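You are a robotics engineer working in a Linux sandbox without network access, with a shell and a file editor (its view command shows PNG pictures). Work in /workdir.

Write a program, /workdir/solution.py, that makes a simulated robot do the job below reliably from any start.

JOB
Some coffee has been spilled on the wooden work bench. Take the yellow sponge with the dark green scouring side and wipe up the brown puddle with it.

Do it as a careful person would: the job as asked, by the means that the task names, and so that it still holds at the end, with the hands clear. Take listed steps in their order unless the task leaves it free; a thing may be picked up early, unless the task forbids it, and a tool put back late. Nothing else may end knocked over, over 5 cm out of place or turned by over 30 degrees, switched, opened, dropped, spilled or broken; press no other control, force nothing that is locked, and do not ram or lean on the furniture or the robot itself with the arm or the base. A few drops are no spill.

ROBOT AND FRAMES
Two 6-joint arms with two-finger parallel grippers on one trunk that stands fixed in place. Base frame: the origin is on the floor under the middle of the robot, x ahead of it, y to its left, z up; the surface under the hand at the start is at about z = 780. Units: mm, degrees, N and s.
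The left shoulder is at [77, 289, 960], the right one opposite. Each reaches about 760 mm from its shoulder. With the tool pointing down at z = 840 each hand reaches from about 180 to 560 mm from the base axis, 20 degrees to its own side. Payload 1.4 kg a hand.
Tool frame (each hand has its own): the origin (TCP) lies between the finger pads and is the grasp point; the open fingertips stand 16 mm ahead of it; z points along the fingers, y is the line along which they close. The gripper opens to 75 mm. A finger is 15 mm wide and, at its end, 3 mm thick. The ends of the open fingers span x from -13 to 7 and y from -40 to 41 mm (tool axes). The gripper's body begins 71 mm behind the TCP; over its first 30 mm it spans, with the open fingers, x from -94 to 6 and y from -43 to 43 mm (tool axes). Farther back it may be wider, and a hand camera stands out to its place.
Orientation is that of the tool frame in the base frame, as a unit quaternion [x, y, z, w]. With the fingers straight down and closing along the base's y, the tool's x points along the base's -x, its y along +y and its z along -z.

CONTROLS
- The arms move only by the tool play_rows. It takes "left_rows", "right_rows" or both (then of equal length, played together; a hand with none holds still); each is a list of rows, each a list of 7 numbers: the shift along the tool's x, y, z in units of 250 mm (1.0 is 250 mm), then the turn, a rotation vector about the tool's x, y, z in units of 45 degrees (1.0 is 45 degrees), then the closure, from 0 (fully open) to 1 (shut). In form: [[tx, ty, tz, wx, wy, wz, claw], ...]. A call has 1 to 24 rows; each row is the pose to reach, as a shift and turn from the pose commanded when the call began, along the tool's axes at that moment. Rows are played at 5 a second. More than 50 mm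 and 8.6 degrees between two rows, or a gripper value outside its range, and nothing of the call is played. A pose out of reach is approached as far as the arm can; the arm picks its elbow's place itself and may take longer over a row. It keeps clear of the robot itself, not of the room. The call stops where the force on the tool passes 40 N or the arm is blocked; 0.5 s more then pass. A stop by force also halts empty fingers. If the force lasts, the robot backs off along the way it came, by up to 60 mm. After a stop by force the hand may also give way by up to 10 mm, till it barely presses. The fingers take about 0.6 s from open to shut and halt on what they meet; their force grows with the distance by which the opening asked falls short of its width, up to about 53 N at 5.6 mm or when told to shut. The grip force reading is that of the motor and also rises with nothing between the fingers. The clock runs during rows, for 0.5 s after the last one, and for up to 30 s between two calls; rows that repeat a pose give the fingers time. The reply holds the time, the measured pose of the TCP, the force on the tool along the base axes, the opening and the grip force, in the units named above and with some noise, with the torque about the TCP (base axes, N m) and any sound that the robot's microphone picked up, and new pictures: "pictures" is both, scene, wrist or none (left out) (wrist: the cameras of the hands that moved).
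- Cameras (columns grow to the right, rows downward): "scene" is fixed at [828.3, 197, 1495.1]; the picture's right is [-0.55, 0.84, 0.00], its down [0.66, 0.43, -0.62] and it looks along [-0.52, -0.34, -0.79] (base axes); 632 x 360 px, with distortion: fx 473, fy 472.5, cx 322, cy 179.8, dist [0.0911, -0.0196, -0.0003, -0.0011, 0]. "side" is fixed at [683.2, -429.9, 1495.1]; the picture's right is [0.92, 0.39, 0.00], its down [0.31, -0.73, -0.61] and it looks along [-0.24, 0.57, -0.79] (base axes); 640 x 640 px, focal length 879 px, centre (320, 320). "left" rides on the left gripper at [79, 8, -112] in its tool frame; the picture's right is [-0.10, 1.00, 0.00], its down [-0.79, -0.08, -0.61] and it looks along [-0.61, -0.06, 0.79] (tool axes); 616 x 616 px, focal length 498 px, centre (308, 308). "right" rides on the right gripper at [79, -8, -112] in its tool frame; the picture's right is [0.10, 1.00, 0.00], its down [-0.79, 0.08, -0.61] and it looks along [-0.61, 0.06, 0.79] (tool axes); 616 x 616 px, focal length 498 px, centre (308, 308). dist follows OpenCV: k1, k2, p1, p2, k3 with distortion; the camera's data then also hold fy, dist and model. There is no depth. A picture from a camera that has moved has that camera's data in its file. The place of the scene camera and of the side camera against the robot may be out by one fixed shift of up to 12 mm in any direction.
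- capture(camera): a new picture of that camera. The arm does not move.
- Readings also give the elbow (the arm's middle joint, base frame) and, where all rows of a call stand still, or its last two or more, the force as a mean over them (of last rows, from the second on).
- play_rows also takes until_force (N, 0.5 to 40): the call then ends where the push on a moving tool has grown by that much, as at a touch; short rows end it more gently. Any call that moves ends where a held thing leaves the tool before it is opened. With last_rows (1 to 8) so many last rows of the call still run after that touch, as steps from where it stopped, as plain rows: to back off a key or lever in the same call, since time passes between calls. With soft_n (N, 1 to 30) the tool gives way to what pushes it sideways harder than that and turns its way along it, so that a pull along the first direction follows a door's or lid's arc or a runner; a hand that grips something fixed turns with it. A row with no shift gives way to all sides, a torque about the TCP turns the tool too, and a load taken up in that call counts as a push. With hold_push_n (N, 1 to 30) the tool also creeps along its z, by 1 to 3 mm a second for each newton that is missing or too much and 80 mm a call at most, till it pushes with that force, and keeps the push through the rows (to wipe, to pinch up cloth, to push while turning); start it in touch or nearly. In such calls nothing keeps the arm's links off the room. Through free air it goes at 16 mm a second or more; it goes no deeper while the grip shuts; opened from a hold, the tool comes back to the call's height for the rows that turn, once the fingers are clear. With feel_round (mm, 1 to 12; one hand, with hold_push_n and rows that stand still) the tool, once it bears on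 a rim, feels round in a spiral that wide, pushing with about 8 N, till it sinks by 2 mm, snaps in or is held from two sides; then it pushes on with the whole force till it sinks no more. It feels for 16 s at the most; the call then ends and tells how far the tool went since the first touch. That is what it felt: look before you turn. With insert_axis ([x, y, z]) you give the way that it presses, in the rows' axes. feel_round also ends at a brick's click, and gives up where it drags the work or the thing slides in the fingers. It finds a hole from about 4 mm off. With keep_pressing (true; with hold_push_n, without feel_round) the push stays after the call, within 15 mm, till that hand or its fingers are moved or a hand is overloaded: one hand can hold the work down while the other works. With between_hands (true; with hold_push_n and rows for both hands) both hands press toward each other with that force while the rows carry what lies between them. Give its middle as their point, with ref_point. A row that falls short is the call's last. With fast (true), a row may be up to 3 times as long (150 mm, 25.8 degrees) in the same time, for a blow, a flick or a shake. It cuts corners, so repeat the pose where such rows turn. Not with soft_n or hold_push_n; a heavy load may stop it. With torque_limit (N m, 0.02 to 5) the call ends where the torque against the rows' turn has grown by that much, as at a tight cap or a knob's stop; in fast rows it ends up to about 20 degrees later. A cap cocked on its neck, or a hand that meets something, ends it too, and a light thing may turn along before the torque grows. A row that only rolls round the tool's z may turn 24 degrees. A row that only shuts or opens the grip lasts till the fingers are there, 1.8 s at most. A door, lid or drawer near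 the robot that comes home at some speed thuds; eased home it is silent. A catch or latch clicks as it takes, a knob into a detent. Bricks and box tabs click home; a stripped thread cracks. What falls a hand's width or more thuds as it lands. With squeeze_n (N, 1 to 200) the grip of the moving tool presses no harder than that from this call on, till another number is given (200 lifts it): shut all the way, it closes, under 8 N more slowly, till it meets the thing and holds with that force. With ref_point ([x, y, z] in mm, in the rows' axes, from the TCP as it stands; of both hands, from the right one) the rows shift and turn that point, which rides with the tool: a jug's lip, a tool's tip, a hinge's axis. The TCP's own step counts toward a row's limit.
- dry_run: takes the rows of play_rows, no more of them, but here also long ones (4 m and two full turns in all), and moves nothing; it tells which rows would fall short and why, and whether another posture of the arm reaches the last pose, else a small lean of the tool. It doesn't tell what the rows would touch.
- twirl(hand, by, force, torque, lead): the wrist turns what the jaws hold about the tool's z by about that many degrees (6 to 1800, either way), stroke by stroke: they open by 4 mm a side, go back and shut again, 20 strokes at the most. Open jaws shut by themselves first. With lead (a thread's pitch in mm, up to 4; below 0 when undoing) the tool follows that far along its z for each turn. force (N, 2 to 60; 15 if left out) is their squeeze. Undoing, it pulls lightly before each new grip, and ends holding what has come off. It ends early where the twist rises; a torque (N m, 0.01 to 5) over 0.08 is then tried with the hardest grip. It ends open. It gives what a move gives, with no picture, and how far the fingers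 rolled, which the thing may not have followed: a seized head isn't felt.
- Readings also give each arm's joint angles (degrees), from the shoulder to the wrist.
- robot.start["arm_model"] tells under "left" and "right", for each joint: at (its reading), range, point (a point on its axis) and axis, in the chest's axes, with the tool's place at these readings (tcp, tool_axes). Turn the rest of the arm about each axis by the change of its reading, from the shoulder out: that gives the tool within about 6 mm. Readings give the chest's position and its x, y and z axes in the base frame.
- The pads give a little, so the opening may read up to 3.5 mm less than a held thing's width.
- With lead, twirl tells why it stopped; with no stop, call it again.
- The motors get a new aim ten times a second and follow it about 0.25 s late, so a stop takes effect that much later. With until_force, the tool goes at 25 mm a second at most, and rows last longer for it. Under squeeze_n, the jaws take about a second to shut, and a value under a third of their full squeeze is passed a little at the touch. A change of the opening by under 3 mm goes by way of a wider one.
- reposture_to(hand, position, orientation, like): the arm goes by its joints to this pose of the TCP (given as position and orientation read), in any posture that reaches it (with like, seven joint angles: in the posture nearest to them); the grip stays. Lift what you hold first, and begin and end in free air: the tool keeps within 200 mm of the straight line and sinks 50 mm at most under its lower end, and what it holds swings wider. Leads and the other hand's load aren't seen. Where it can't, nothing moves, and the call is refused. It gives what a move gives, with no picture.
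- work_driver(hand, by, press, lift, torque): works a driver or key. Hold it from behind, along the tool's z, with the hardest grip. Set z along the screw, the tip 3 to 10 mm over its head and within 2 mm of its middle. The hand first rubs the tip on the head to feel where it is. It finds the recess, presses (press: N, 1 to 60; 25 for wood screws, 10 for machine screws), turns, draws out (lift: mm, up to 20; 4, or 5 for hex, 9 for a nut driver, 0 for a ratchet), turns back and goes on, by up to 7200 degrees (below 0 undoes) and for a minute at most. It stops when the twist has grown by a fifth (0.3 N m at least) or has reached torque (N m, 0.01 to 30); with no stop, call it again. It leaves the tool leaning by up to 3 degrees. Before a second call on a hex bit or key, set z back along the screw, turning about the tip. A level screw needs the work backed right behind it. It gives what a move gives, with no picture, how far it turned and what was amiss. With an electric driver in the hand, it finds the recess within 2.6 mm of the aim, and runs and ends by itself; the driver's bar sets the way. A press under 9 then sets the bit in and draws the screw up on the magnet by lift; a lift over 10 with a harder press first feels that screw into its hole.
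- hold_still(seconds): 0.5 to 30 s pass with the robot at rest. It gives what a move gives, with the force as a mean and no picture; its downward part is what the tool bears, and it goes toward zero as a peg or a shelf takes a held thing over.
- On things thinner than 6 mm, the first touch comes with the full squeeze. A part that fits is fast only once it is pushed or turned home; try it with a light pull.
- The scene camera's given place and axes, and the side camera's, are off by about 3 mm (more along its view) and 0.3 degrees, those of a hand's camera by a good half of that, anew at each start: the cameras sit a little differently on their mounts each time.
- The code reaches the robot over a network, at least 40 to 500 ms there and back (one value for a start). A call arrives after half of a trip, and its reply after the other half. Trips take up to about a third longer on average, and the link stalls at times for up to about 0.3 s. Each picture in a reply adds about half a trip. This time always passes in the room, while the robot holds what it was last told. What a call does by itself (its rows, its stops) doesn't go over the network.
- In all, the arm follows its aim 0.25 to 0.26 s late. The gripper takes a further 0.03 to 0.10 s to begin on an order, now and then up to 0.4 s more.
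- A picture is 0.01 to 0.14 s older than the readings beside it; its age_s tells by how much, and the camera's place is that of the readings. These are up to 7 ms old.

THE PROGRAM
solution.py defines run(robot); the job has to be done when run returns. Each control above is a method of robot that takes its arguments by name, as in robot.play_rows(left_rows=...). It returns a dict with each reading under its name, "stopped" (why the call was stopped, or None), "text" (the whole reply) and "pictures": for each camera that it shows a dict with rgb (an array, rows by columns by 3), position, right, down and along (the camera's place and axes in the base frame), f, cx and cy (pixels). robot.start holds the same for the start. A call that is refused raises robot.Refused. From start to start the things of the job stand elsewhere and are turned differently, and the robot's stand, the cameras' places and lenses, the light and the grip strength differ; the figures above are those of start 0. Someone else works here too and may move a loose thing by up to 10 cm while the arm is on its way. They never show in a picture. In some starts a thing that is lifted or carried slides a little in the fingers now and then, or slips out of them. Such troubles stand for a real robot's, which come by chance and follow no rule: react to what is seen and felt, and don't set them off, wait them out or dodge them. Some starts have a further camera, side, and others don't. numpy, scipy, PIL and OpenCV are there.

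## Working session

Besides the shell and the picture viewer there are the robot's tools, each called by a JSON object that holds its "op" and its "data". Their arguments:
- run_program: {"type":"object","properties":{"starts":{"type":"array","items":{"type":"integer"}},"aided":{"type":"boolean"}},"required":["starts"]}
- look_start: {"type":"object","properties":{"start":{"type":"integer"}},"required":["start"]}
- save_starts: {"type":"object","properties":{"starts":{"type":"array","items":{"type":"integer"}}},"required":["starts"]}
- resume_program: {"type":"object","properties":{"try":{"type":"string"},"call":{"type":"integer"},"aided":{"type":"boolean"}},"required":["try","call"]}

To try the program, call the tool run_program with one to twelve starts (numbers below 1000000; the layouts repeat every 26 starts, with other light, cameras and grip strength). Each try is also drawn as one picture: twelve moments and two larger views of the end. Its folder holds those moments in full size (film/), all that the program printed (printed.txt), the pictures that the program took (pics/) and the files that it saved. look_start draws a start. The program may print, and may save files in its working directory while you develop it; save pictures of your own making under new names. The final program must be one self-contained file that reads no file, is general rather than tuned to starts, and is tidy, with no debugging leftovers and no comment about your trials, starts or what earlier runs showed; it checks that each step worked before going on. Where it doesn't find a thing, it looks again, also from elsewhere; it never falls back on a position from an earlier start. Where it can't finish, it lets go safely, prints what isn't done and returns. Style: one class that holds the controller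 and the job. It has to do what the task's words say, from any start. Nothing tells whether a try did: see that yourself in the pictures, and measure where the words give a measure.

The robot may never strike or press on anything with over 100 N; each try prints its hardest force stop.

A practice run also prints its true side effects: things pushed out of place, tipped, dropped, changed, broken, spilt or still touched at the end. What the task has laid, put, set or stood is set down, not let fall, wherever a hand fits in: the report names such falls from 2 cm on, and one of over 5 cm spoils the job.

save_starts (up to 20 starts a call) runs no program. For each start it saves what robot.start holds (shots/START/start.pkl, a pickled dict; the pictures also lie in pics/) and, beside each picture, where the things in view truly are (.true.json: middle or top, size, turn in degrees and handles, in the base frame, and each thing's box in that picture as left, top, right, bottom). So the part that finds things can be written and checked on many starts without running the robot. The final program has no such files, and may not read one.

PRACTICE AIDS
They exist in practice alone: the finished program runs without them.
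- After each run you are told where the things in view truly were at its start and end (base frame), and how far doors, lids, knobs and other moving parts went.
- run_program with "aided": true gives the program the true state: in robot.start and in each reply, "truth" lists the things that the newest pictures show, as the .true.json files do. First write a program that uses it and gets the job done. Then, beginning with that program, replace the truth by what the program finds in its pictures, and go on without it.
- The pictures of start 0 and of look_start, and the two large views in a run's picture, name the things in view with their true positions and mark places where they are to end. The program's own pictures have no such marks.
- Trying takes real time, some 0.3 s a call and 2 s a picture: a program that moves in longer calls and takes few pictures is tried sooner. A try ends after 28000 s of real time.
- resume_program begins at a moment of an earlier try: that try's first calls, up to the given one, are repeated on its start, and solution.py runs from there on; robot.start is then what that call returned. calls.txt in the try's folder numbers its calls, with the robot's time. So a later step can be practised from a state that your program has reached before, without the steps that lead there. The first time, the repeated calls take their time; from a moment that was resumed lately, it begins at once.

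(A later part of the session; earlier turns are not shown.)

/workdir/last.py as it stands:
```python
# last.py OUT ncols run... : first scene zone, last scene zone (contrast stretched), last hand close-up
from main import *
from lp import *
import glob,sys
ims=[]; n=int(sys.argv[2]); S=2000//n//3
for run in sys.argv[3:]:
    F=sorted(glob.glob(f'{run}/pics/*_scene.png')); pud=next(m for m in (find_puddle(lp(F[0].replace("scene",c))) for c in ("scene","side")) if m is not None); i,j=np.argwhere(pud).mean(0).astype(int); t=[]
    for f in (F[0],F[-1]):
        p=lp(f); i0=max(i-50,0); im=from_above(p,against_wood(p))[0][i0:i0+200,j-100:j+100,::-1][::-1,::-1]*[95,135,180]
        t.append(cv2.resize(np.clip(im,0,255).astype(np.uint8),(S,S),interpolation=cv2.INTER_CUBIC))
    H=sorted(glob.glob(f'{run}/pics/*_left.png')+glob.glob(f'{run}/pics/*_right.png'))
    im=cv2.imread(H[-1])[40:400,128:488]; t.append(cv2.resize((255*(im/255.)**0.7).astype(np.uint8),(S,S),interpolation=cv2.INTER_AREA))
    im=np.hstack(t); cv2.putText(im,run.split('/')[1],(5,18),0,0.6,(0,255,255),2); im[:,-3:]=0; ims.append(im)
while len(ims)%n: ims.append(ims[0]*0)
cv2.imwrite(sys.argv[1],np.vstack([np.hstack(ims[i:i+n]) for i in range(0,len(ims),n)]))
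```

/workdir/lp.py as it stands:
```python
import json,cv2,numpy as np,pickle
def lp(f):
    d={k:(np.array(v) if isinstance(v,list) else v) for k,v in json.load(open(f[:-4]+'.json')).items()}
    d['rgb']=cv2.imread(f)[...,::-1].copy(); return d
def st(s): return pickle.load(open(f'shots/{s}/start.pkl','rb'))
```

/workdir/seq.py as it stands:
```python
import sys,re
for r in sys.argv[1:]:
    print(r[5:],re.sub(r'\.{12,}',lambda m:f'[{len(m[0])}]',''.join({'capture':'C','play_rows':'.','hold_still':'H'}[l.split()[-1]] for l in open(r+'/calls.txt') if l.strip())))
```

{"op": "run_program", "data": {"starts": [341263,954639,745990,918246,130281,170393,361565,560641,149808,161987,983248,786172]}}

```text
start 341263: the program ran to its end; ended at 148 s after 95 calls; force stops 0; side effects: none; picture: runs/041_start341263/film.png
truly, at the start (base frame, mm): sponge middle [507.0, 32.0, 796.0]; build plate middle [466.0, 200.0, 783.0], turned -90.0 degrees; sanding block middle [475.0, -155.0, 795.0], turned -28.0 degrees; printed cover middle [500.0, -280.0, 787.0], turned -98.0 degrees; resin gimbal plate middle [362.0, 420.0, 790.0], turned -70.0 degrees; box of nitrile gloves middle [492.0, 430.0, 813.0], turned -90.0 degrees; printed bracket middle [475.0, -405.0, 793.0], turned -75.0 degrees; bench scale tare button middle [656.0, 35.0, 799.0], slid to -0.0 (shut 0.0, open 2.0); glue stick middle [682.0, 265.0, 828.0], turned -90.0 degrees
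truly, at the end (base frame, mm): sponge middle [506.0, 30.0, 796.0]; build plate middle [466.0, 200.0, 783.0], turned -90.0 degrees; sanding block middle [475.0, -155.0, 795.0], turned -28.0 degrees; printed cover middle [500.0, -280.0, 787.0], turned -98.0 degrees; resin gimbal plate middle [362.0, 420.0, 790.0], turned -70.0 degrees; box of nitrile gloves middle [492.0, 430.0, 813.0], turned -90.0 degrees; printed bracket middle [475.0, -405.0, 793.0], turned -75.0 degrees; bench scale tare button middle [656.0, 35.0, 799.0], slid to -0.0 (shut 0.0, open 2.0); glue stick middle [682.0, 265.0, 828.0], turned -90.0 degrees
truly, parts that move: bench scale tare button slides from 0 (shut) to 2 (open) mm: -0 at the start, -0 to -0 on the way, -0 at the end; charger start button slides from 0 (shut) to 2 (open) mm: -0 at the start, -0 to -0 on the way, -0 at the end; charger mode dial turns from 0 (shut) to 180 (open) degrees: 0 at the start, 0 to 0 on the way, 0 at the end
The coffee is wiped up.

start 954639: the program ran to its end; ended at 151 s after 120 calls; force stops 0; side effects: none; picture: runs/041_start954639/film.png
truly, at the start (base frame, mm): sponge middle [593.0, -9.0, 796.0]; sanding block middle [575.0, -155.0, 795.0], turned -28.0 degrees; printed cover middle [600.0, -280.0, 787.0], turned -98.0 degrees; build plate middle [578.0, 200.0, 783.0], turned -90.0 degrees; printed bracket middle [575.0, -405.0, 793.0], turned -75.0 degrees
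truly, at the end (base frame, mm): sponge middle [599.0, -19.0, 796.0]; sanding block middle [575.0, -155.0, 795.0], turned -28.0 degrees; printed cover middle [600.0, -280.0, 787.0], turned -98.0 degrees; build plate middle [578.0, 200.0, 783.0], turned -90.0 degrees; printed bracket middle [575.0, -405.0, 793.0], turned -75.0 degrees
truly, parts that move: bench scale tare button slides from 0 (shut) to 2 (open) mm: -0 at the start, -0 to -0 on the way, -0 at the end; charger start button slides from 0 (shut) to 2 (open) mm: -0 at the start, -0 to -0 on the way, -0 at the end; charger mode dial turns from 0 (shut) to 180 (open) degrees: 0 at the start, 0 to 0 on the way, 0 at the end
The coffee is wiped up.

start 745990: the program ran to its end; ended at 252 s after 182 calls; force stops 0; side effects: none; picture: runs/041_start745990/film.png
truly, at the start (base frame, mm): sponge middle [671.0, -71.0, 796.0]; sanding block middle [525.0, -155.0, 795.0], turned -28.0 degrees; printed cover middle [550.0, -280.0, 787.0], turned -98.0 degrees; build plate middle [574.0, 166.0, 783.0], turned -90.0 degrees; printed bracket middle [525.0, -405.0, 793.0], turned -75.0 degrees; resin gimbal plate middle [470.0, 386.0, 790.0], turned -70.0 degrees
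truly, at the end (base frame, mm): sponge middle [588.0, -73.0, 796.0]; sanding block middle [525.0, -155.0, 795.0], turned -28.0 degrees; printed cover middle [550.0, -280.0, 787.0], turned -98.0 degrees; build plate middle [574.0, 166.0, 783.0], turned -90.0 degrees; printed bracket middle [525.0, -405.0, 793.0], turned -75.0 degrees; resin gimbal plate middle [470.0, 386.0, 790.0], turned -70.0 degrees
truly, parts that move: bench scale tare button slides from 0 (shut) to 2 (open) mm: -0 at the start, -0 to -0 on the way, -0 at the end; charger start button slides from 0 (shut) to 2 (open) mm: -0 at the start, -0 to -0 on the way, -0 at the end; charger mode dial turns from 0 (shut) to 180 (open) degrees: 0 at the start, 0 to 0 on the way, 0 at the end
The coffee is wiped up.

start 918246: the program ran to its end; ended at 198 s after 153 calls; force stops 0; side effects: none; picture: runs/041_start918246/film.png
truly, at the start (base frame, mm): sponge middle [698.0, -59.0, 796.0]; sanding block middle [525.0, -155.0, 795.0], turned -28.0 degrees; printed cover middle [550.0, -280.0, 787.0], turned -98.0 degrees; build plate middle [535.0, 200.0, 783.0], turned -90.0 degrees; printed bracket middle [525.0, -405.0, 793.0], turned -75.0 degrees; resin gimbal plate middle [431.0, 420.0, 790.0], turned -70.0 degrees; printed bracket middle [610.0, -450.0, 793.0], turned -35.0 degrees; support offcut middle [510.0, -545.0, 784.0], turned 20.0 degrees; box of nitrile gloves middle [561.0, 430.0, 813.0], turned -90.0 degrees; bench scale tare button middle [725.0, 35.0, 799.0], slid to -0.0 (shut 0.0, open 2.0)
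truly, at the end (base frame, mm): sponge middle [599.0, -50.0, 796.0]; sanding block middle [525.0, -155.0, 795.0], turned -28.0 degrees; printed cover middle [550.0, -280.0, 787.0], turned -98.0 degrees; build plate middle [535.0, 200.0, 783.0], turned -90.0 degrees; printed bracket middle [525.0, -405.0, 793.0], turned -75.0 degrees; resin gimbal plate middle [431.0, 420.0, 790.0], turned -70.0 degrees; printed bracket middle [610.0, -450.0, 793.0], turned -35.0 degrees; support offcut middle [510.0, -545.0, 784.0], turned 20.0 degrees; box of nitrile gloves middle [561.0, 430.0, 813.0], turned -90.0 degrees; bench scale tare button middle [725.0, 35.0, 799.0], slid to -0.0 (shut 0.0, open 2.0)
truly, parts that move: bench scale tare button slides from 0 (shut) to 2 (open) mm: -0 at the start, -0 to -0 on the way, -0 at the end; charger mode dial turns from 0 (shut) to 180 (open) degrees: 0 at the start, 0 to 0 on the way, 0 at the end; charger start button slides from 0 (shut) to 2 (open) mm: -0 at the start, -0 to -0 on the way, -0 at the end
The coffee is wiped up.

start 130281: the program ran to its end; ended at 127 s after 93 calls; force stops 0; side effects: none; picture: runs/041_start130281/film.png
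truly, at the start (base frame, mm): sponge middle [560.0, -4.0, 796.0]; sanding block middle [525.0, -155.0, 795.0], turned -28.0 degrees; printed cover middle [550.0, -280.0, 787.0], turned -98.0 degrees; printed bracket middle [525.0, -405.0, 793.0], turned -75.0 degrees; build plate middle [574.0, 165.0, 783.0], turned -90.0 degrees; resin gimbal plate middle [470.0, 385.0, 790.0], turned -70.0 degrees; printed bracket middle [610.0, -450.0, 793.0], turned -35.0 degrees; support offcut middle [510.0, -545.0, 784.0], turned 20.0 degrees; box of nitrile gloves middle [600.0, 395.0, 813.0], turned -90.0 degrees
truly, at the end (base frame, mm): sponge middle [562.0, -4.0, 796.0]; sanding block middle [525.0, -155.0, 795.0], turned -28.0 degrees; printed cover middle [550.0, -280.0, 787.0], turned -98.0 degrees; printed bracket middle [525.0, -405.0, 793.0], turned -75.0 degrees; build plate middle [574.0, 165.0, 783.0], turned -90.0 degrees; resin gimbal plate middle [470.0, 385.0, 790.0], turned -70.0 degrees; printed bracket middle [610.0, -450.0, 793.0], turned -35.0 degrees; support offcut middle [510.0, -545.0, 784.0], turned 20.0 degrees; box of nitrile gloves middle [600.0, 395.0, 813.0], turned -90.0 degrees
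truly, parts that move: bench scale tare button slides from 0 (shut) to 2 (open) mm: -0 at the start, -0 to -0 on the way, -0 at the end; charger start button slides from 0 (shut) to 2 (open) mm: -0 at the start, -0 to -0 on the way, -0 at the end; charger mode dial turns from 0 (shut) to 180 (open) degrees: 0 at the start, 0 to 0 on the way, 0 at the end
The coffee is wiped up.

start 170393: the program ran to its end; ended at 237 s after 162 calls; force stops 0; side effects: none; picture: runs/041_start170393/film.png
truly, at the start (base frame, mm): sponge middle [711.0, -147.0, 796.0]; sanding block middle [575.0, -155.0, 795.0], turned -28.0 degrees; printed cover middle [600.0, -280.0, 787.0], turned -98.0 degrees; printed bracket middle [575.0, -405.0, 793.0], turned -75.0 degrees; build plate middle [624.0, 168.0, 783.0], turned -90.0 degrees; printed bracket middle [660.0, -450.0, 793.0], turned -35.0 degrees
truly, at the end (base frame, mm): sponge middle [622.0, -60.0, 796.0]; sanding block middle [575.0, -155.0, 795.0], turned -28.0 degrees; printed cover middle [600.0, -280.0, 787.0], turned -98.0 degrees; printed bracket middle [575.0, -405.0, 793.0], turned -75.0 degrees; build plate middle [624.0, 168.0, 783.0], turned -90.0 degrees; printed bracket middle [660.0, -450.0, 793.0], turned -35.0 degrees
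truly, parts that move: charger start button slides from 0 (shut) to 2 (open) mm: -0 at the start, -0 to -0 on the way, -0 at the end; charger mode dial turns from 0 (shut) to 180 (open) degrees: 0 at the start, 0 to 0 on the way, 0 at the end; bench scale tare button slides from 0 (shut) to 2 (open) mm: -0 at the start, -0 to -0 on the way, -0 at the end
The coffee is wiped up.

start 361565: the program ran to its end; ended at 132 s after 97 calls; force stops 0; side effects: none; picture: runs/041_start361565/film.png
truly, at the start (base frame, mm): sponge middle [589.0, -2.0, 796.0]; sanding block middle [525.0, -155.0, 795.0], turned -28.0 degrees; printed cover middle [550.0, -280.0, 787.0], turned -98.0 degrees; build plate middle [574.0, 242.0, 783.0], turned -90.0 degrees; printed bracket middle [525.0, -405.0, 793.0], turned -75.0 degrees; resin gimbal plate middle [470.0, 462.0, 790.0], turned -70.0 degrees
truly, at the end (base frame, mm): sponge middle [588.0, -4.0, 796.0]; sanding block middle [525.0, -155.0, 795.0], turned -28.0 degrees; printed cover middle [550.0, -280.0, 787.0], turned -98.0 degrees; build plate middle [574.0, 242.0, 783.0], turned -90.0 degrees; printed bracket middle [525.0, -405.0, 793.0], turned -75.0 degrees; resin gimbal plate middle [470.0, 462.0, 790.0], turned -70.0 degrees
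truly, parts that move: bench scale tare button slides from 0 (shut) to 2 (open) mm: -0 at the start, -0 to -0 on the way, -0 at the end; charger start button slides from 0 (shut) to 2 (open) mm: -0 at the start, -0 to -0 on the way, -0 at the end; charger mode dial turns from 0 (shut) to 180 (open) degrees: 0 at the start, 0 to 0 on the way, 0 at the end
The coffee is wiped up.

start 560641: the program ran to its end; ended at 153 s after 96 calls; force stops 0; side effects: none; picture: runs/041_start560641/film.png
truly, at the start (base frame, mm): sponge middle [634.0, -41.0, 796.0]; sanding block middle [525.0, -155.0, 795.0], turned -28.0 degrees; build plate middle [491.0, 200.0, 783.0], turned -90.0 degrees; printed cover middle [550.0, -280.0, 787.0], turned -98.0 degrees; printed bracket middle [525.0, -405.0, 793.0], turned -75.0 degrees; resin gimbal plate middle [387.0, 420.0, 790.0], turned -70.0 degrees
truly, at the end (base frame, mm): sponge middle [635.0, -38.0, 796.0]; sanding block middle [525.0, -155.0, 795.0], turned -28.0 degrees; build plate middle [491.0, 200.0, 783.0], turned -90.0 degrees; printed cover middle [550.0, -280.0, 787.0], turned -98.0 degrees; printed bracket middle [525.0, -405.0, 793.0], turned -75.0 degrees; resin gimbal plate middle [387.0, 420.0, 790.0], turned -70.0 degrees
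truly, parts that move: bench scale tare button slides from 0 (shut) to 2 (open) mm: -0 at the start, -0 to -0 on the way, -0 at the end; charger start button slides from 0 (shut) to 2 (open) mm: -0 at the start, -0 to -0 on the way, -0 at the end; charger mode dial turns from 0 (shut) to 180 (open) degrees: 0 at the start, 0 to 0 on the way, 0 at the end
The coffee is wiped up.

start 149808: the program ran to its end; ended at 137 s after 106 calls; force stops 0; side effects: none; picture: runs/041_start149808/film.png
truly, at the start (base frame, mm): sponge middle [556.0, -75.0, 796.0]; sanding block middle [525.0, -205.0, 795.0], turned -28.0 degrees; printed cover middle [550.0, -330.0, 787.0], turned -98.0 degrees; build plate middle [507.0, 150.0, 783.0], turned -90.0 degrees; printed bracket middle [525.0, -455.0, 793.0], turned -75.0 degrees; resin gimbal plate middle [403.0, 370.0, 790.0], turned -70.0 degrees
truly, at the end (base frame, mm): sponge middle [562.0, -72.0, 796.0]; sanding block middle [525.0, -205.0, 795.0], turned -28.0 degrees; printed cover middle [550.0, -330.0, 787.0], turned -98.0 degrees; build plate middle [507.0, 150.0, 783.0], turned -90.0 degrees; printed bracket middle [525.0, -455.0, 793.0], turned -75.0 degrees; resin gimbal plate middle [403.0, 370.0, 790.0], turned -70.0 degrees
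truly, parts that move: bench scale tare button slides from 0 (shut) to 2 (open) mm: -0 at the start, -0 to -0 on the way, -0 at the end; charger start button slides from 0 (shut) to 2 (open) mm: -0 at the start, -0 to -0 on the way, -0 at the end; charger mode dial turns from 0 (shut) to 180 (open) degrees: 0 at the start, 0 to 0 on the way, 0 at the end
The coffee is wiped up.

start 161987: the program ran to its end; ended at 132 s after 95 calls; force stops 0; side effects: none; picture: runs/041_start161987/film.png
truly, at the start (base frame, mm): sponge middle [548.0, -46.0, 796.0]; resin gimbal plate middle [413.0, 370.0, 790.0], turned -70.0 degrees; sanding block middle [525.0, -205.0, 795.0], turned -28.0 degrees; printed cover middle [550.0, -330.0, 787.0], turned -98.0 degrees; box of nitrile gloves middle [543.0, 380.0, 813.0], turned -90.0 degrees; printed bracket middle [525.0, -455.0, 793.0], turned -75.0 degrees; build plate middle [517.0, 150.0, 783.0], turned -90.0 degrees; wash tub middle [683.0, 370.0, 825.0], turned -90.0 degrees; bench scale tare button middle [707.0, -15.0, 799.0], slid to -0.0 (shut 0.0, open 2.0); printed bracket middle [610.0, -500.0, 793.0], turned -35.0 degrees
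truly, at the end (base frame, mm): sponge middle [553.0, -48.0, 796.0]; resin gimbal plate middle [413.0, 370.0, 790.0], turned -70.0 degrees; sanding block middle [525.0, -205.0, 795.0], turned -28.0 degrees; printed cover middle [550.0, -330.0, 787.0], turned -98.0 degrees; box of nitrile gloves middle [543.0, 380.0, 813.0], turned -90.0 degrees; printed bracket middle [525.0, -455.0, 793.0], turned -75.0 degrees; build plate middle [517.0, 150.0, 783.0], turned -90.0 degrees; wash tub middle [683.0, 370.0, 825.0], turned -90.0 degrees; bench scale tare button middle [707.0, -15.0, 799.0], slid to -0.0 (shut 0.0, open 2.0); printed bracket middle [610.0, -500.0, 793.0], turned -35.0 degrees
truly, parts that move: bench scale tare button slides from 0 (shut) to 2 (open) mm: -0 at the start, -0 to -0 on the way, -0 at the end; charger start button slides from 0 (shut) to 2 (open) mm: -0 at the start, -0 to -0 on the way, -0 at the end; charger mode dial turns from 0 (shut) to 180 (open) degrees: 0 at the start, 0 to 0 on the way, 0 at the end
The coffee is wiped up.

start 983248: the program ran to its end; ended at 140 s after 97 calls; force stops 0; side effects: none; picture: runs/041_start983248/film.png
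truly, at the start (base frame, mm): sponge middle [543.0, -33.0, 796.0]; sanding block middle [525.0, -205.0, 795.0], turned -28.0 degrees; printed cover middle [550.0, -330.0, 787.0], turned -98.0 degrees; build plate middle [508.0, 150.0, 783.0], turned -90.0 degrees; printed bracket middle [525.0, -455.0, 793.0], turned -75.0 degrees; resin gimbal plate middle [404.0, 370.0, 790.0], turned -70.0 degrees; bench scale tare button middle [698.0, -15.0, 799.0], slid to -0.0 (shut 0.0, open 2.0); printed bracket middle [610.0, -500.0, 793.0], turned -35.0 degrees; box of nitrile gloves middle [534.0, 380.0, 813.0], turned -90.0 degrees
truly, at the end (base frame, mm): sponge middle [547.0, -34.0, 796.0]; sanding block middle [525.0, -205.0, 795.0], turned -28.0 degrees; printed cover middle [550.0, -330.0, 787.0], turned -98.0 degrees; build plate middle [508.0, 150.0, 783.0], turned -90.0 degrees; printed bracket middle [525.0, -455.0, 793.0], turned -75.0 degrees; resin gimbal plate middle [404.0, 370.0, 790.0], turned -70.0 degrees; bench scale tare button middle [698.0, -15.0, 799.0], slid to -0.0 (shut 0.0, open 2.0); box of nitrile gloves middle [534.0, 380.0, 813.0], turned -90.0 degrees; printed bracket middle [610.0, -500.0, 793.0], turned -35.0 degrees
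truly, parts that move: bench scale tare button slides from 0 (shut) to 2 (open) mm: -0 at the start, -0 to -0 on the way, -0 at the end; charger start button slides from 0 (shut) to 2 (open) mm: -0 at the start, -0 to -0 on the way, -0 at the end; charger mode dial turns from 0 (shut) to 180 (open) degrees: 0 at the start, 0 to 0 on the way, 0 at the end
The coffee is wiped up.

start 786172: the program ran to its end; ended at 146 s after 96 calls; force stops 0; side effects: none; picture: runs/041_start786172/film.png
truly, at the start (base frame, mm): sponge middle [566.0, 24.0, 796.0]; build plate middle [574.0, 208.0, 783.0], turned -90.0 degrees; sanding block middle [525.0, -105.0, 795.0], turned -28.0 degrees; resin gimbal plate middle [470.0, 428.0, 790.0], turned -70.0 degrees; printed cover middle [550.0, -230.0, 787.0], turned -98.0 degrees; printed bracket middle [525.0, -355.0, 793.0], turned -75.0 degrees; box of nitrile gloves middle [600.0, 438.0, 813.0], turned -90.0 degrees
truly, at the end (base frame, mm): sponge middle [565.0, 21.0, 796.0]; build plate middle [574.0, 208.0, 783.0], turned -90.0 degrees; sanding block middle [525.0, -105.0, 795.0], turned -28.0 degrees; printed cover middle [550.0, -230.0, 787.0], turned -98.0 degrees; printed bracket middle [525.0, -355.0, 793.0], turned -75.0 degrees
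truly, parts that move: bench scale tare button slides from 0 (shut) to 2 (open) mm: -0 at the start, -0 to -0 on the way, -0 at the end; charger start button slides from 0 (shut) to 2 (open) mm: -0 at the start, -0 to -0 on the way, -0 at the end; charger mode dial turns from 0 (shut) to 180 (open) degrees: 0 at the start, 0 to 0 on the way, 0 at the end
The coffee is wiped up.
```

```bash
cd /workdir && sed -n 400,863p solution.py
```

```text
            left, right = (ndimage.map_coordinates(shade, [v, u + du], order=1) for du in (-1.5, 1.5))
            contrast += np.tanh(np.abs(left - right)).mean(0)
        return tool.R.T @ shifts[contrast.argmax()]

    def skew(self, hand, pose):
        """The turn from the read axes to the true ones; it swings round with the arm."""
        plane = arm_plane(hand, pose)
        return plane @ self.twist[hand] @ plane.swapaxes(-1, -2)

    def as_read(self, hand, pose):
        return Pose(pose.p - self.shift[hand], self.skew(hand, pose).swapaxes(-1, -2) @ pose.R)

    def tool(self):
        """The true pose of the working hand."""
        read = self.read(self.hand)
        return Pose(read.p + self.shift[self.hand], self.skew(self.hand, read) @ read.R)

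    def calibrate(self, seen, place):
        """Correct the working hand's readings so that the pad it has seen lies level at place."""
        top, read, tool = top_of(place), self.read(self.hand), self.tool()
        fix, plane = top.R @ seen.R.T, arm_plane(self.hand, read)
        self.shift[self.hand] = top.p + fix @ (tool.p - seen.p) - read.p
        self.twist[self.hand] = plane.T @ fix @ tool.R @ read.R.T @ plane

    def opening(self):
        return self.now[self.hand + "_finger_gap"]

    def pushing_hard(self):
        return self.now[self.hand + "_force"][2] > MAX_PUSH

    def slack(self, hand, *poses):
        return np.min([arm_slack(hand, self.as_read(hand, pose)) for pose in poses], axis=0)

    # ------------------------------------------------------------ moving

    def command(self, hand, goal, step, dwell=0, **options):
        """Send a hand straight to a pose as read. Tells whether all of the way was played."""
        poses = line(self.aim[hand], goal, step) + [goal] * dwell
        for first in range(0, len(poses), 24):
            part, aim = poses[first:first + 24], self.aim[hand]
            rows = [np.r_[aim.R.T @ (p - aim.p) / 250, Rotation.from_matrix(aim.R.T @ R).as_rotvec(degrees=True) / 45,
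                          1 - self.gap[hand] / FULL_GAP].tolist() for p, R in part]
            self.now = self.robot.play_rows(**{hand + "_rows": rows}, pictures="none", **options)
            if self.now["stopped"] or "out of reach" in self.now["text"]:
                self.aim[hand] = self.read(hand)
                self.stops += 1
                return False
            self.aim[hand] = part[-1]
        return True

    def move(self, pose, step=30):
        return self.command(self.hand, self.as_read(self.hand, pose), step)

    def nudge(self, by, step=8):
        aim = self.aim[self.hand]
        return self.command(self.hand, Pose(aim.p + by, aim.R), step)

    def close_in(self, pose, directions, tolerance):
        """The soft arm lags, so aim farther by what is still missing along these directions."""
        for _ in range(3):
            missing = (pose.p - self.tool().p) * directions
            lead = (self.aim[self.hand].p + self.shift[self.hand] + missing - pose.p) * directions
            if np.linalg.norm(missing) < tolerance or np.linalg.norm(lead) > 50 or not self.nudge(missing):
                break

    def set_gap(self, gap):
        self.gap[self.hand] = gap
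        for _ in range(3):
            self.command(self.hand, self.aim[self.hand], 8, dwell=2)
            if abs(self.opening() - gap) < 3:
                break

    def pinch(self):
        """Shut the fingers just hard enough to dent the foam."""
        self.gap[self.hand] = 0
        for force in SQUEEZES:
            self.command(self.hand, self.aim[self.hand], 8, dwell=2, squeeze_n=force)
            if self.opening() < HOLD_GAP:
                break

    def above(self, height):
        """The working hand's pose, brought to this height."""
        tool = self.tool()
        return Pose(at_height(tool.p[:2], PAD_Z + height), tool.R)

    def rise(self):
        """Lift the working hand straight up, clear of the things on the bench."""
        if self.tool().p[2] < PAD_Z + 50:
            self.move(self.above(70), step=12)

    def retire(self, hand):
        """Bring a hand back to where it began."""
        if np.linalg.norm(self.aim[hand].p - self.rest[hand].p) > 1:
            self.command(hand, self.rest[hand], 40)

    def withdraw(self):
        self.rise()
        self.retire(self.hand)
        self.retire(OTHER[self.hand])

    def work_with(self, hand):
        """Make this the working hand and get the other one out of its way."""
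        self.hand, idle = hand, OTHER[hand]
        self.command(idle, Pose(np.array([280.0, 400.0 * SIDE[idle], 1000.0]), tool_axes(0, 0)), 40)

    def look_at(self, point):
        """Show a point to the hand camera, from as steep an angle as the arm allows."""
        lean = np.arange(0, 50, 5)
        axes = tool_axes(bearing(point - ARM_BASE[self.hand]), lean)
        poses = Pose(point - axes @ VIEW_POINT, axes)
        best = np.argmax(np.minimum(self.slack(self.hand, poses), 20) - 0.2 * np.abs(lean - 20))
        self.move(Pose(poses.p[best], poses.R[best]))

    # ------------------------------------------------------------ looking

    def hand_picture(self):
        """A picture from the working hand, with the camera's true place and axes."""
        picture = self.robot.capture(camera=self.hand)["pictures"][self.hand]
        read, tool = self.read(self.hand), self.tool()
        skew = tool.R @ read.R.T
        position = tool.p + skew @ (picture["position"] - read.p) + tool.R @ self.mount[self.hand]
        return dict(picture, position=position, **{axis: skew @ picture[axis] for axis in ("right", "down", "along")})

    def fixed_pictures(self):
        for camera in ("scene", "side"):
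            if camera in self.robot.start["pictures"]:
                yield self.robot.capture(camera=camera)["pictures"][camera]

    def other_views(self):
        """Pictures taken with the hands in ever new places, for as long as more are asked for."""
        for hand, side in SIDE.items():
            self.work_with(hand)
            for x, y in ((420, 0), (420, 150), (600, 150), (600, 0)):
                self.look_at(np.array([x, y * side, BENCH_Z + 80]))
                yield from self.fixed_pictures()
                yield self.hand_picture()

    def search(self, name, find, pictures):
        """Look for a thing in these pictures, then from elsewhere."""
        for views in (pictures, self.other_views()):
            for picture in views:
                found = find(picture)
                if found is not None:
                    return found
        raise RuntimeError(f"the {name} is nowhere to be seen")

    def survey(self):
        """Map the bench with the hands out of the way, and return the sponge's place."""
        self.withdraw()
        pictures = list(self.fixed_pictures())
        if self.puddle is None:
            self.puddle = self.search("puddle", find_puddle, pictures)
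        place = self.search("sponge", fit_level, pictures)
        bare = np.any([find_bare_wood(picture, place) for picture in pictures], axis=0)
        self.clutter = blur((~bare | grown(self.puddle, 10)).astype(np.float32), 3)
        return place

    def sight(self, place, distance, angle, dented=False):
        """The pad's pose in the hand camera, or None unless it lies about level and near place."""
        top = fit_free(self.hand_picture(), top_of(place), 6.0 if dented else 1.0)
        if top is None or top.R[2, 2] < np.cos(np.radians(angle)) or abs(top.p[2] - PAD_Z) > distance:
            return None
        return top if agree(place_of(top), place, distance, angle) else None

    def sponge_close_up(self, place):
        """The pad's pose in the hand camera, tried from several sides, or None if it is not near place."""
        for aside in VIEW_SHIFTS:
            self.look_at(top_of(place).p + aside)
            top = self.sight(place, 60, 20)
            if top is not None:
                return top
        return None

    def puddle_close_ups(self):
        for aside in VIEW_SHIFTS:
            self.look_at(MAP[self.puddle].mean(0) + 20 * UP + 2 * aside)
            yield self.hand_picture()

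    def confirm_puddle(self):
        """Tells whether a second look finds the puddle at the same spot; if not, the newer finding counts.

        From close by, this also fills in what glints or the arms hid of it.
        """
        for picture in self.puddle_close_ups():
            puddle = find_puddle(picture, self.puddle)
            if puddle is not None:
                break
        else:
            puddle = self.search("puddle", find_puddle, [])
        same = self.puddle[puddle].any()
        self.puddle = self.puddle | puddle if same else puddle
        return same

    def look_closely(self, hand, place):
        """Tie a hand's readings to the map by the sponge. Tells whether sponge and puddle are where the map says."""
        self.work_with(hand)
        top = self.sponge_close_up(place)
        if top is None:
            return False
        before = self.shift[hand], self.twist[hand]
        self.calibrate(top, place)
        if not agree(self.survey(), place, 15, 6):
            self.shift[hand], self.twist[hand] = before
            return False
        if not self.confirmed:
            self.work_with(hand)
            self.confirmed = self.confirm_puddle()
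        return self.confirmed

    def coffee_left(self, pictures):
        """Whether these pictures show coffee, or None if none shows the spot. Notes where the traces are."""
        shown = [traces for traces in (find_traces(picture, self.puddle) for picture in pictures) if traces is not None]
        if not shown:
            return None
        self.traces = np.any(shown, axis=0)
        return bool(self.traces.any())

    # ------------------------------------------------------------ planning

    def plan_grip(self, hand, place):
        """The best grip across the sponge's width, and the arm's slack in it."""
        grips = Grip(*combinations((0, 180), np.arange(6, 43, 3), (2, 9, 16)))
        slack = self.slack(hand, tool_pose(place, grips, GRASP), tool_pose(place, grips, CARRY + 15))
        best = np.argmax(2 * np.minimum(slack, 6) + 0.5 * np.minimum(slack, 20)
                         - 0.3 * np.abs(grips.lean - 30) - 0.6 * grips.back)
        return Grip(*(values[best] for values in grips)), slack[best]

    def plan_press(self, hand, place, goal):
        """The best way to set the fingertips on the pad to bring it to goal, and the arm's slack at the outset."""
        ahead = bearing(place.xy - ARM_BASE[hand][:2]) - place.yaw
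        grips = Grip(*combinations(ahead + np.arange(-45, 46, 5), np.arange(24, 46, 3), np.arange(2, 23, 4)))
        first, last = (self.slack(hand, tool_pose(end, grips, PRESS)) for end in (place, goal))
        best = np.argmax(3 * np.minimum(first, 5) + np.minimum(last, 10) + 0.3 * np.minimum(first, 20)
                         - 0.3 * np.abs(grips.lean - 39) - 0.8 * grips.back)
        return Grip(*(values[best] for values in grips)), first[best]

    def plan_place(self, near, grip, room, sliding):
        """A free place close to near where this grip has room; if sliding, the way there counts too."""
        steps = np.arange(-150, 151, 15)
        dx, dy, spin = combinations(steps, steps, np.arange(-90, 91, 15))
        places, distance = Place(near.xy + np.c_[dx, dy], near.yaw + spin), np.hypot(dx, dy)
        poses = [tool_pose(places, grip._replace(turn=end), CARRY) for end in (0, 180)]
        slack = np.max([self.slack(self.hand, pose) for pose in poses], axis=0)
        cost = 10 * np.maximum(room - slack, 0) + distance + 0.7 * np.abs(spin)
        cost += 600 * clutter_under(self.clutter, places)
        if sliding:
            via, sideways = stopover(near, places)
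            way = [between(*leg, share) for leg in ((near, via), (via, places)) for share in (1 / 3, 2 / 3, 1)]
            cost += 1000 * np.max([clutter_under(self.clutter, place) for place in way], axis=0)
            cost += 0.15 * distance * np.maximum(sideways - 25, 0)
        best = np.argmin(cost)
        return Place(places.xy[best], places.yaw[best])

    def plan_strokes(self):
        """Four corners between which the sponge overlaps all of the puddle, in reach and clear of other things."""
        clutter = self.clutter * ~grown(self.puddle, 16)
        spill = MAP[self.puddle | grown(self.traces, 10)][:, :2]
        ahead = bearing(spill.mean(0) - ARM_BASE[self.hand][:2])
        plans = []
        for swing, share in zip(*combinations(np.arange(-60, 61, 10), (0.5, 0.75, 1))):
            axes = turn("z", ahead + swing)[:2, :2]
            low, high = (spill @ axes).min(0), (spill @ axes).max(0)
            half = np.maximum((high - low - SPONGE[:2]) / 2 + WIPE_MARGIN, 5)
            extra = max(STROKE - 2 * half[0], 0)
            near, far = -half[0] - share * extra, half[0] + (1 - share) * extra
            corners = (low + high) / 2 + np.array([[near, half[1]], [far, half[1]], [far, -half[1]], [near, -half[1]]])
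            places = Place(corners @ axes.T, np.full(4, ahead + swing))
            slack = self.slack(self.hand, tool_pose(places, self.grip, WIPE)).min()
            cost = 3 * max(25 - slack, 0) + 300 * clutter_under(clutter, places).sum() + 0.2 * abs(swing) + 10 * share
            plans.append((cost, [Place(*corner) for corner in zip(*places)]))
        return min(plans, key=lambda plan: plan[0])[1]

    # ------------------------------------------------------------ taking the sponge

    def hover(self, place, grip, tolerance):
        """Centre the fingers over the sponge by eye. Returns its place, or None if that fails."""
        approach = [(grip._replace(back=grip.back + 20), HOVER + 20), (grip, HOVER)]
        for _ in range(10):
            if approach:
                self.move(tool_pose(place, *approach.pop(0)), step=20)
            top = self.sight(place, 25, 12)
            if top is None:
                return None
            place = place_of(top)
            self.calibrate(top, place)
            if not approach:
                axes = turn("z", place.yaw + grip.turn)
                missing = (tool_pose(place, grip, HOVER).p - self.tool().p) @ axes
                off = np.abs(missing) > [5, tolerance, 10]
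                if not off.any():
                    return place
                self.nudge(axes @ (missing * off * [0.6, 0.9, 0.5]))
        return None

    def holding(self, width=LOST_GAP):
        return self.gap[self.hand] == 0 and self.opening() > width

    def grasp(self, place, grip):
        """Lower the fingers round the sponge and pinch it. Tells whether it is held."""
        place = self.hover(place, grip, 1.5)
        if place is None:
            return False
        goal = tool_pose(place, grip, GRASP)
        self.close_in(goal, UP, 1.5)
        top = self.sight(place, 10, 8, dented=True)
        if top is None or self.tool().p[2] > goal.p[2] + 4:
            return False
        self.grip = grip._replace(turn=0)
        self.pinch()
        if not self.holding():
            self.release()
            return False
        self.home = self.home or place
        return True

    def draw_nearer(self, place):
        """With two fingertips on its pad, either turn or slide the sponge toward where it can be gripped."""
        goal = self.plan_place(place, Grip(0, 36, 2), 25, sliding=True)
        via, _ = stopover(place, goal)
        if not agree(via, place, 20, 10):
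            goal = via
        press, slack = self.plan_press(self.hand, place, goal)
        place = self.hover(place, press, 3) if slack > -5 else None
        if place is None:
            return
        self.set_gap(PRESS_GAP)
        steps = 1 + int(max(np.linalg.norm(goal.xy - place.xy), abs(goal.yaw - place.yaw)) / 25)
        for share in np.linspace(0, 1, steps + 1):
            step = between(place, goal, share)
            pose = tool_pose(step, press, PRESS)
            if not self.move(pose, step=8):
                break
            self.close_in(pose, LEVEL, 10)
            if self.sight(step, 22, 14, dented=True) is None:
                break
        self.move(self.above(HOVER), step=12)
        self.rise()
        self.set_gap(FULL_GAP)

    def take(self):
        """Get hold of the sponge with the hand that reaches it best."""
        for _ in range(TAKE_TRIES):
            place = self.survey()
            ease = {hand: (np.clip(self.plan_grip(hand, place)[1], 0, 15), self.plan_press(hand, place, place)[1])
                    for hand in SIDE}
            hand = max(ease, key=ease.get)
            if not self.look_closely(hand, place):
                continue
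            self.work_with(hand)
            grip, slack = self.plan_grip(hand, place)
            if slack < 3:
                self.draw_nearer(place)
            elif self.grasp(place, grip):
                return
        raise RuntimeError("the sponge could not be taken")

    # ------------------------------------------------------------ working with the sponge

    def carry(self, pose, step):
        """Move the held sponge. Tells whether it is still held and the move went through."""
        for _ in range(3):
            if not self.holding() or self.move(pose, step):
                return self.holding()
            self.now = self.robot.hold_still(seconds=2)   # empty fingers shut meanwhile
        return False

    def carry_over(self, place):
        """Lift the sponge and bring it above a place."""
        lifted = self.above(CARRY)
        if self.carry(lifted, 10):
            self.close_in(lifted, UP, 5)
        return self.carry(tool_pose(place, self.grip, CARRY), 20)

    def rub(self, place, height):
        """Drag the sponge over the bench to a place. Returns the height, raised if the hand bore down hard."""
        pose, stops = tool_pose(place, self.grip, height), self.stops
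        if self.carry(pose, 8) and not self.pushing_hard():
            self.close_in(pose, LEVEL, 5)
        if (self.pushing_hard() or self.stops > stops) and height < PRESS:
            return self.rub(place, min(height + 3, PRESS))
        return height

    def wipe(self):
        """Rub the sponge over the puddle, harder if once was not enough. Tells whether it is still held.

        Pushed away from the robot the sponge digs in, so it only skims the bench on the way out.
        """
        corners = self.plan_strokes()
        if not self.carry_over(corners[1]):
            return False
        height = WIPE - 4 * min(self.wipes, 3)
        for route in ((1, 2, 3, 0), (2, 1, 0, 3)) * PASSES:
            self.rub(corners[route[0]], SKIM)
            for corner in route:
                height = self.rub(corners[corner], height)
        return self.holding()

    def carry_home(self):
        """Bring the sponge above where it was taken, or the nearest free place in reach."""
        place = self.plan_place(self.home, self.grip, 3, sliding=False)
        ends = [Place(place.xy, place.yaw + end) for end in (0, 180)]
        return self.carry_over(max(ends, key=lambda end: self.slack(self.hand, tool_pose(end, self.grip, CARRY))))

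    def lift_off(self, place):
        """Draw the open fingers up from the sponge. If one takes it along, lay it back and step aside."""
        low, high = self.above(GRASP), self.above(HOVER)
        for aside in (9, -9, 9, -9, 0):
            self.close_in(high, UP, 6)
            if not aside or self.sight(place, 18, 8) is not None:
                return
            self.close_in(low, UP, 3)
            self.nudge(aside * low.R[:, 1])

    def release(self):
        """Lower the sponge onto the bench if it is still held, open the fingers and lift them clear."""
        if self.holding(EMPTY_GAP):
            aim = self.aim[self.hand].p + self.shift[self.hand]
            self.nudge((PAD_Z + SET_DOWN - aim[2]) * UP)
            if self.tool().p[2] > PAD_Z + GRASP + 2:
                self.nudge(-6 * UP)
        self.set_gap(FULL_GAP)
        tool = self.tool()
        if tool.p[2] < PAD_Z + 10:
            top = self.sight(Place(tool.p[:2], bearing(-tool.R[:, 0])), 35, 20, dented=True)
            if top is not None:
                self.lift_off(place_of(top))
        self.rise()

    def bench_is_clean(self):
        """Look at the wiped spot from close by and through the fixed cameras."""
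        close_up = next(self.puddle_close_ups())
        self.withdraw()
        return self.coffee_left([close_up, *self.fixed_pictures()]) is False

    def do_job(self):
        for _ in range(ROUNDS):
            if not self.holding():
                self.take()
            self.wipes += self.wipe()
            if self.carry_home() and self.coffee_left(self.fixed_pictures()):
                continue
            self.release()
            if self.wipes and self.bench_is_clean():
                return
        raise RuntimeError("the bench is not seen to be clean")

    def give_up(self, reason):
        print(f"The coffee {'may not all be' if self.wipes else 'is not'} wiped up: {reason}.")
        for step in (self.release, self.withdraw):
            with suppress(self.robot.Refused):
                step()

    def run(self):
        try:
            self.do_job()
            print("The coffee is wiped up.")
            if not any(fit_level(picture) for picture in self.fixed_pictures()):
                print("The sponge was let go, but it is not seen to lie flat on the bench.")
        except (RuntimeError, self.robot.Refused) as trouble:
            self.give_up(trouble)


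def run(robot):
    Wiper(robot).run()
```

```bash
cd /workdir && python last.py pics/w1.png 3 runs/041_* ; python seq.py runs/041_*
```

```text
041_start130281 CC..C..CC..C..C.C..C[56]CC...C..C..C..CCC
041_start149808 CC..C..CC..C..C.C.C...C[59]CC...C..C......C..C..CCC
041_start161987 CC..C..CC..C..C.C.C..C[57]CC..C..C..C..CCC
041_start170393 CC..C..CC..C..C.C..C..C..C..C..C..C..C.....CC..C..CC..C.C.C..C.C..C.....CC..C..CC..C.C..C[56]CC...C..C..C..CCC
041_start341263 CC..C..CC..C..C.C..C[59]CC..C..C..C..CCC
041_start361565 CC..C..CC..C..C.C.C..C[58]CC...C..C..C..CCC
041_start560641 CC..C..CC..C..C.C.C..C[57]CC...C..C..C..CCC
041_start745990 CC..C..CC..C..C.C..C..C.C.......CC..C..CC..C.C.C.C..C.C.....CC..C..CC..C.C.C.C..C..C..C..C.....CC..C..CC..C.C.C..C[51]CC...C..C..C..CCC
041_start786172 CC..C..CC..C..C.C..C[60]CC..C..C..C..CCC
041_start918246 CC..C..CC..C..C.C..C..C.....CC..C..CC..C.C..C..C..C..C..C.....CC..C..CC..C.C...C[57]CC..C..C..C..CCC
041_start954639 CC..C..CC..C..C.C.C..C..C.C.....CC..C..CC..C.C.C...C[51]CC...C..C..C..CCC
041_start983248 CC..C..CC..C..C.C.C.C..C[56]CC...C..C..C..CCC
```

{"op": "run_program", "data": {"starts": [135442,916941]}}

```text
start 135442: the program ran to its end; ended at 189 s after 141 calls; force stops 0; side effects: none; picture: runs/042_start135442/film.png
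truly, at the start (base frame, mm): sponge middle [573.0, 52.0, 796.0]; build plate middle [485.0, 250.0, 783.0], turned -90.0 degrees; sanding block middle [475.0, -105.0, 795.0], turned -28.0 degrees; printed cover middle [500.0, -230.0, 787.0], turned -98.0 degrees; resin gimbal plate middle [381.0, 470.0, 790.0], turned -70.0 degrees; printed bracket middle [475.0, -355.0, 793.0], turned -75.0 degrees; box of nitrile gloves middle [511.0, 480.0, 813.0], turned -90.0 degrees; bench scale tare button middle [675.0, 85.0, 799.0], slid to -0.0 (shut 0.0, open 2.0)
truly, at the end (base frame, mm): sponge middle [578.0, 47.0, 796.0]; build plate middle [485.0, 250.0, 783.0], turned -90.0 degrees; sanding block middle [475.0, -105.0, 795.0], turned -28.0 degrees; printed cover middle [500.0, -230.0, 787.0], turned -98.0 degrees; resin gimbal plate middle [381.0, 470.0, 790.0], turned -70.0 degrees; printed bracket middle [475.0, -355.0, 793.0], turned -75.0 degrees; box of nitrile gloves middle [511.0, 480.0, 813.0], turned -90.0 degrees; bench scale tare button middle [675.0, 85.0, 799.0], slid to -0.0 (shut 0.0, open 2.0)
truly, parts that move: bench scale tare button slides from 0 (shut) to 2 (open) mm: -0 at the start, -0 to -0 on the way, -0 at the end; charger start button slides from 0 (shut) to 2 (open) mm: -0 at the start, -0 to -0 on the way, -0 at the end; charger mode dial turns from 0 (shut) to 180 (open) degrees: 0 at the start, 0 to 0 on the way, 0 at the end
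The coffee is wiped up.

start 916941: the program ran to its end; ended at 123 s after 95 calls; force stops 0; side effects: none; picture: runs/042_start916941/film.png
truly, at the start (base frame, mm): sponge middle [592.0, -53.0, 796.0]; sanding block middle [575.0, -205.0, 795.0], turned -28.0 degrees; build plate middle [555.0, 150.0, 783.0], turned -90.0 degrees; resin gimbal plate middle [451.0, 370.0, 790.0], turned -70.0 degrees; printed cover middle [600.0, -330.0, 787.0], turned -98.0 degrees; printed bracket middle [575.0, -455.0, 793.0], turned -75.0 degrees; box of nitrile gloves middle [581.0, 380.0, 813.0], turned -90.0 degrees
truly, at the end (base frame, mm): sponge middle [594.0, -48.0, 796.0]; sanding block middle [575.0, -205.0, 795.0], turned -28.0 degrees; build plate middle [555.0, 150.0, 783.0], turned -90.0 degrees; resin gimbal plate middle [451.0, 370.0, 790.0], turned -70.0 degrees; printed cover middle [600.0, -330.0, 787.0], turned -98.0 degrees; printed bracket middle [575.0, -455.0, 793.0], turned -75.0 degrees; box of nitrile gloves middle [581.0, 380.0, 813.0], turned -90.0 degrees
truly, parts that move: bench scale tare button slides from 0 (shut) to 2 (open) mm: -0 at the start, -0 to -0 on the way, -0 at the end; charger start button slides from 0 (shut) to 2 (open) mm: -0 at the start, -0 to -0 on the way, -0 at the end
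The coffee is wiped up.
```

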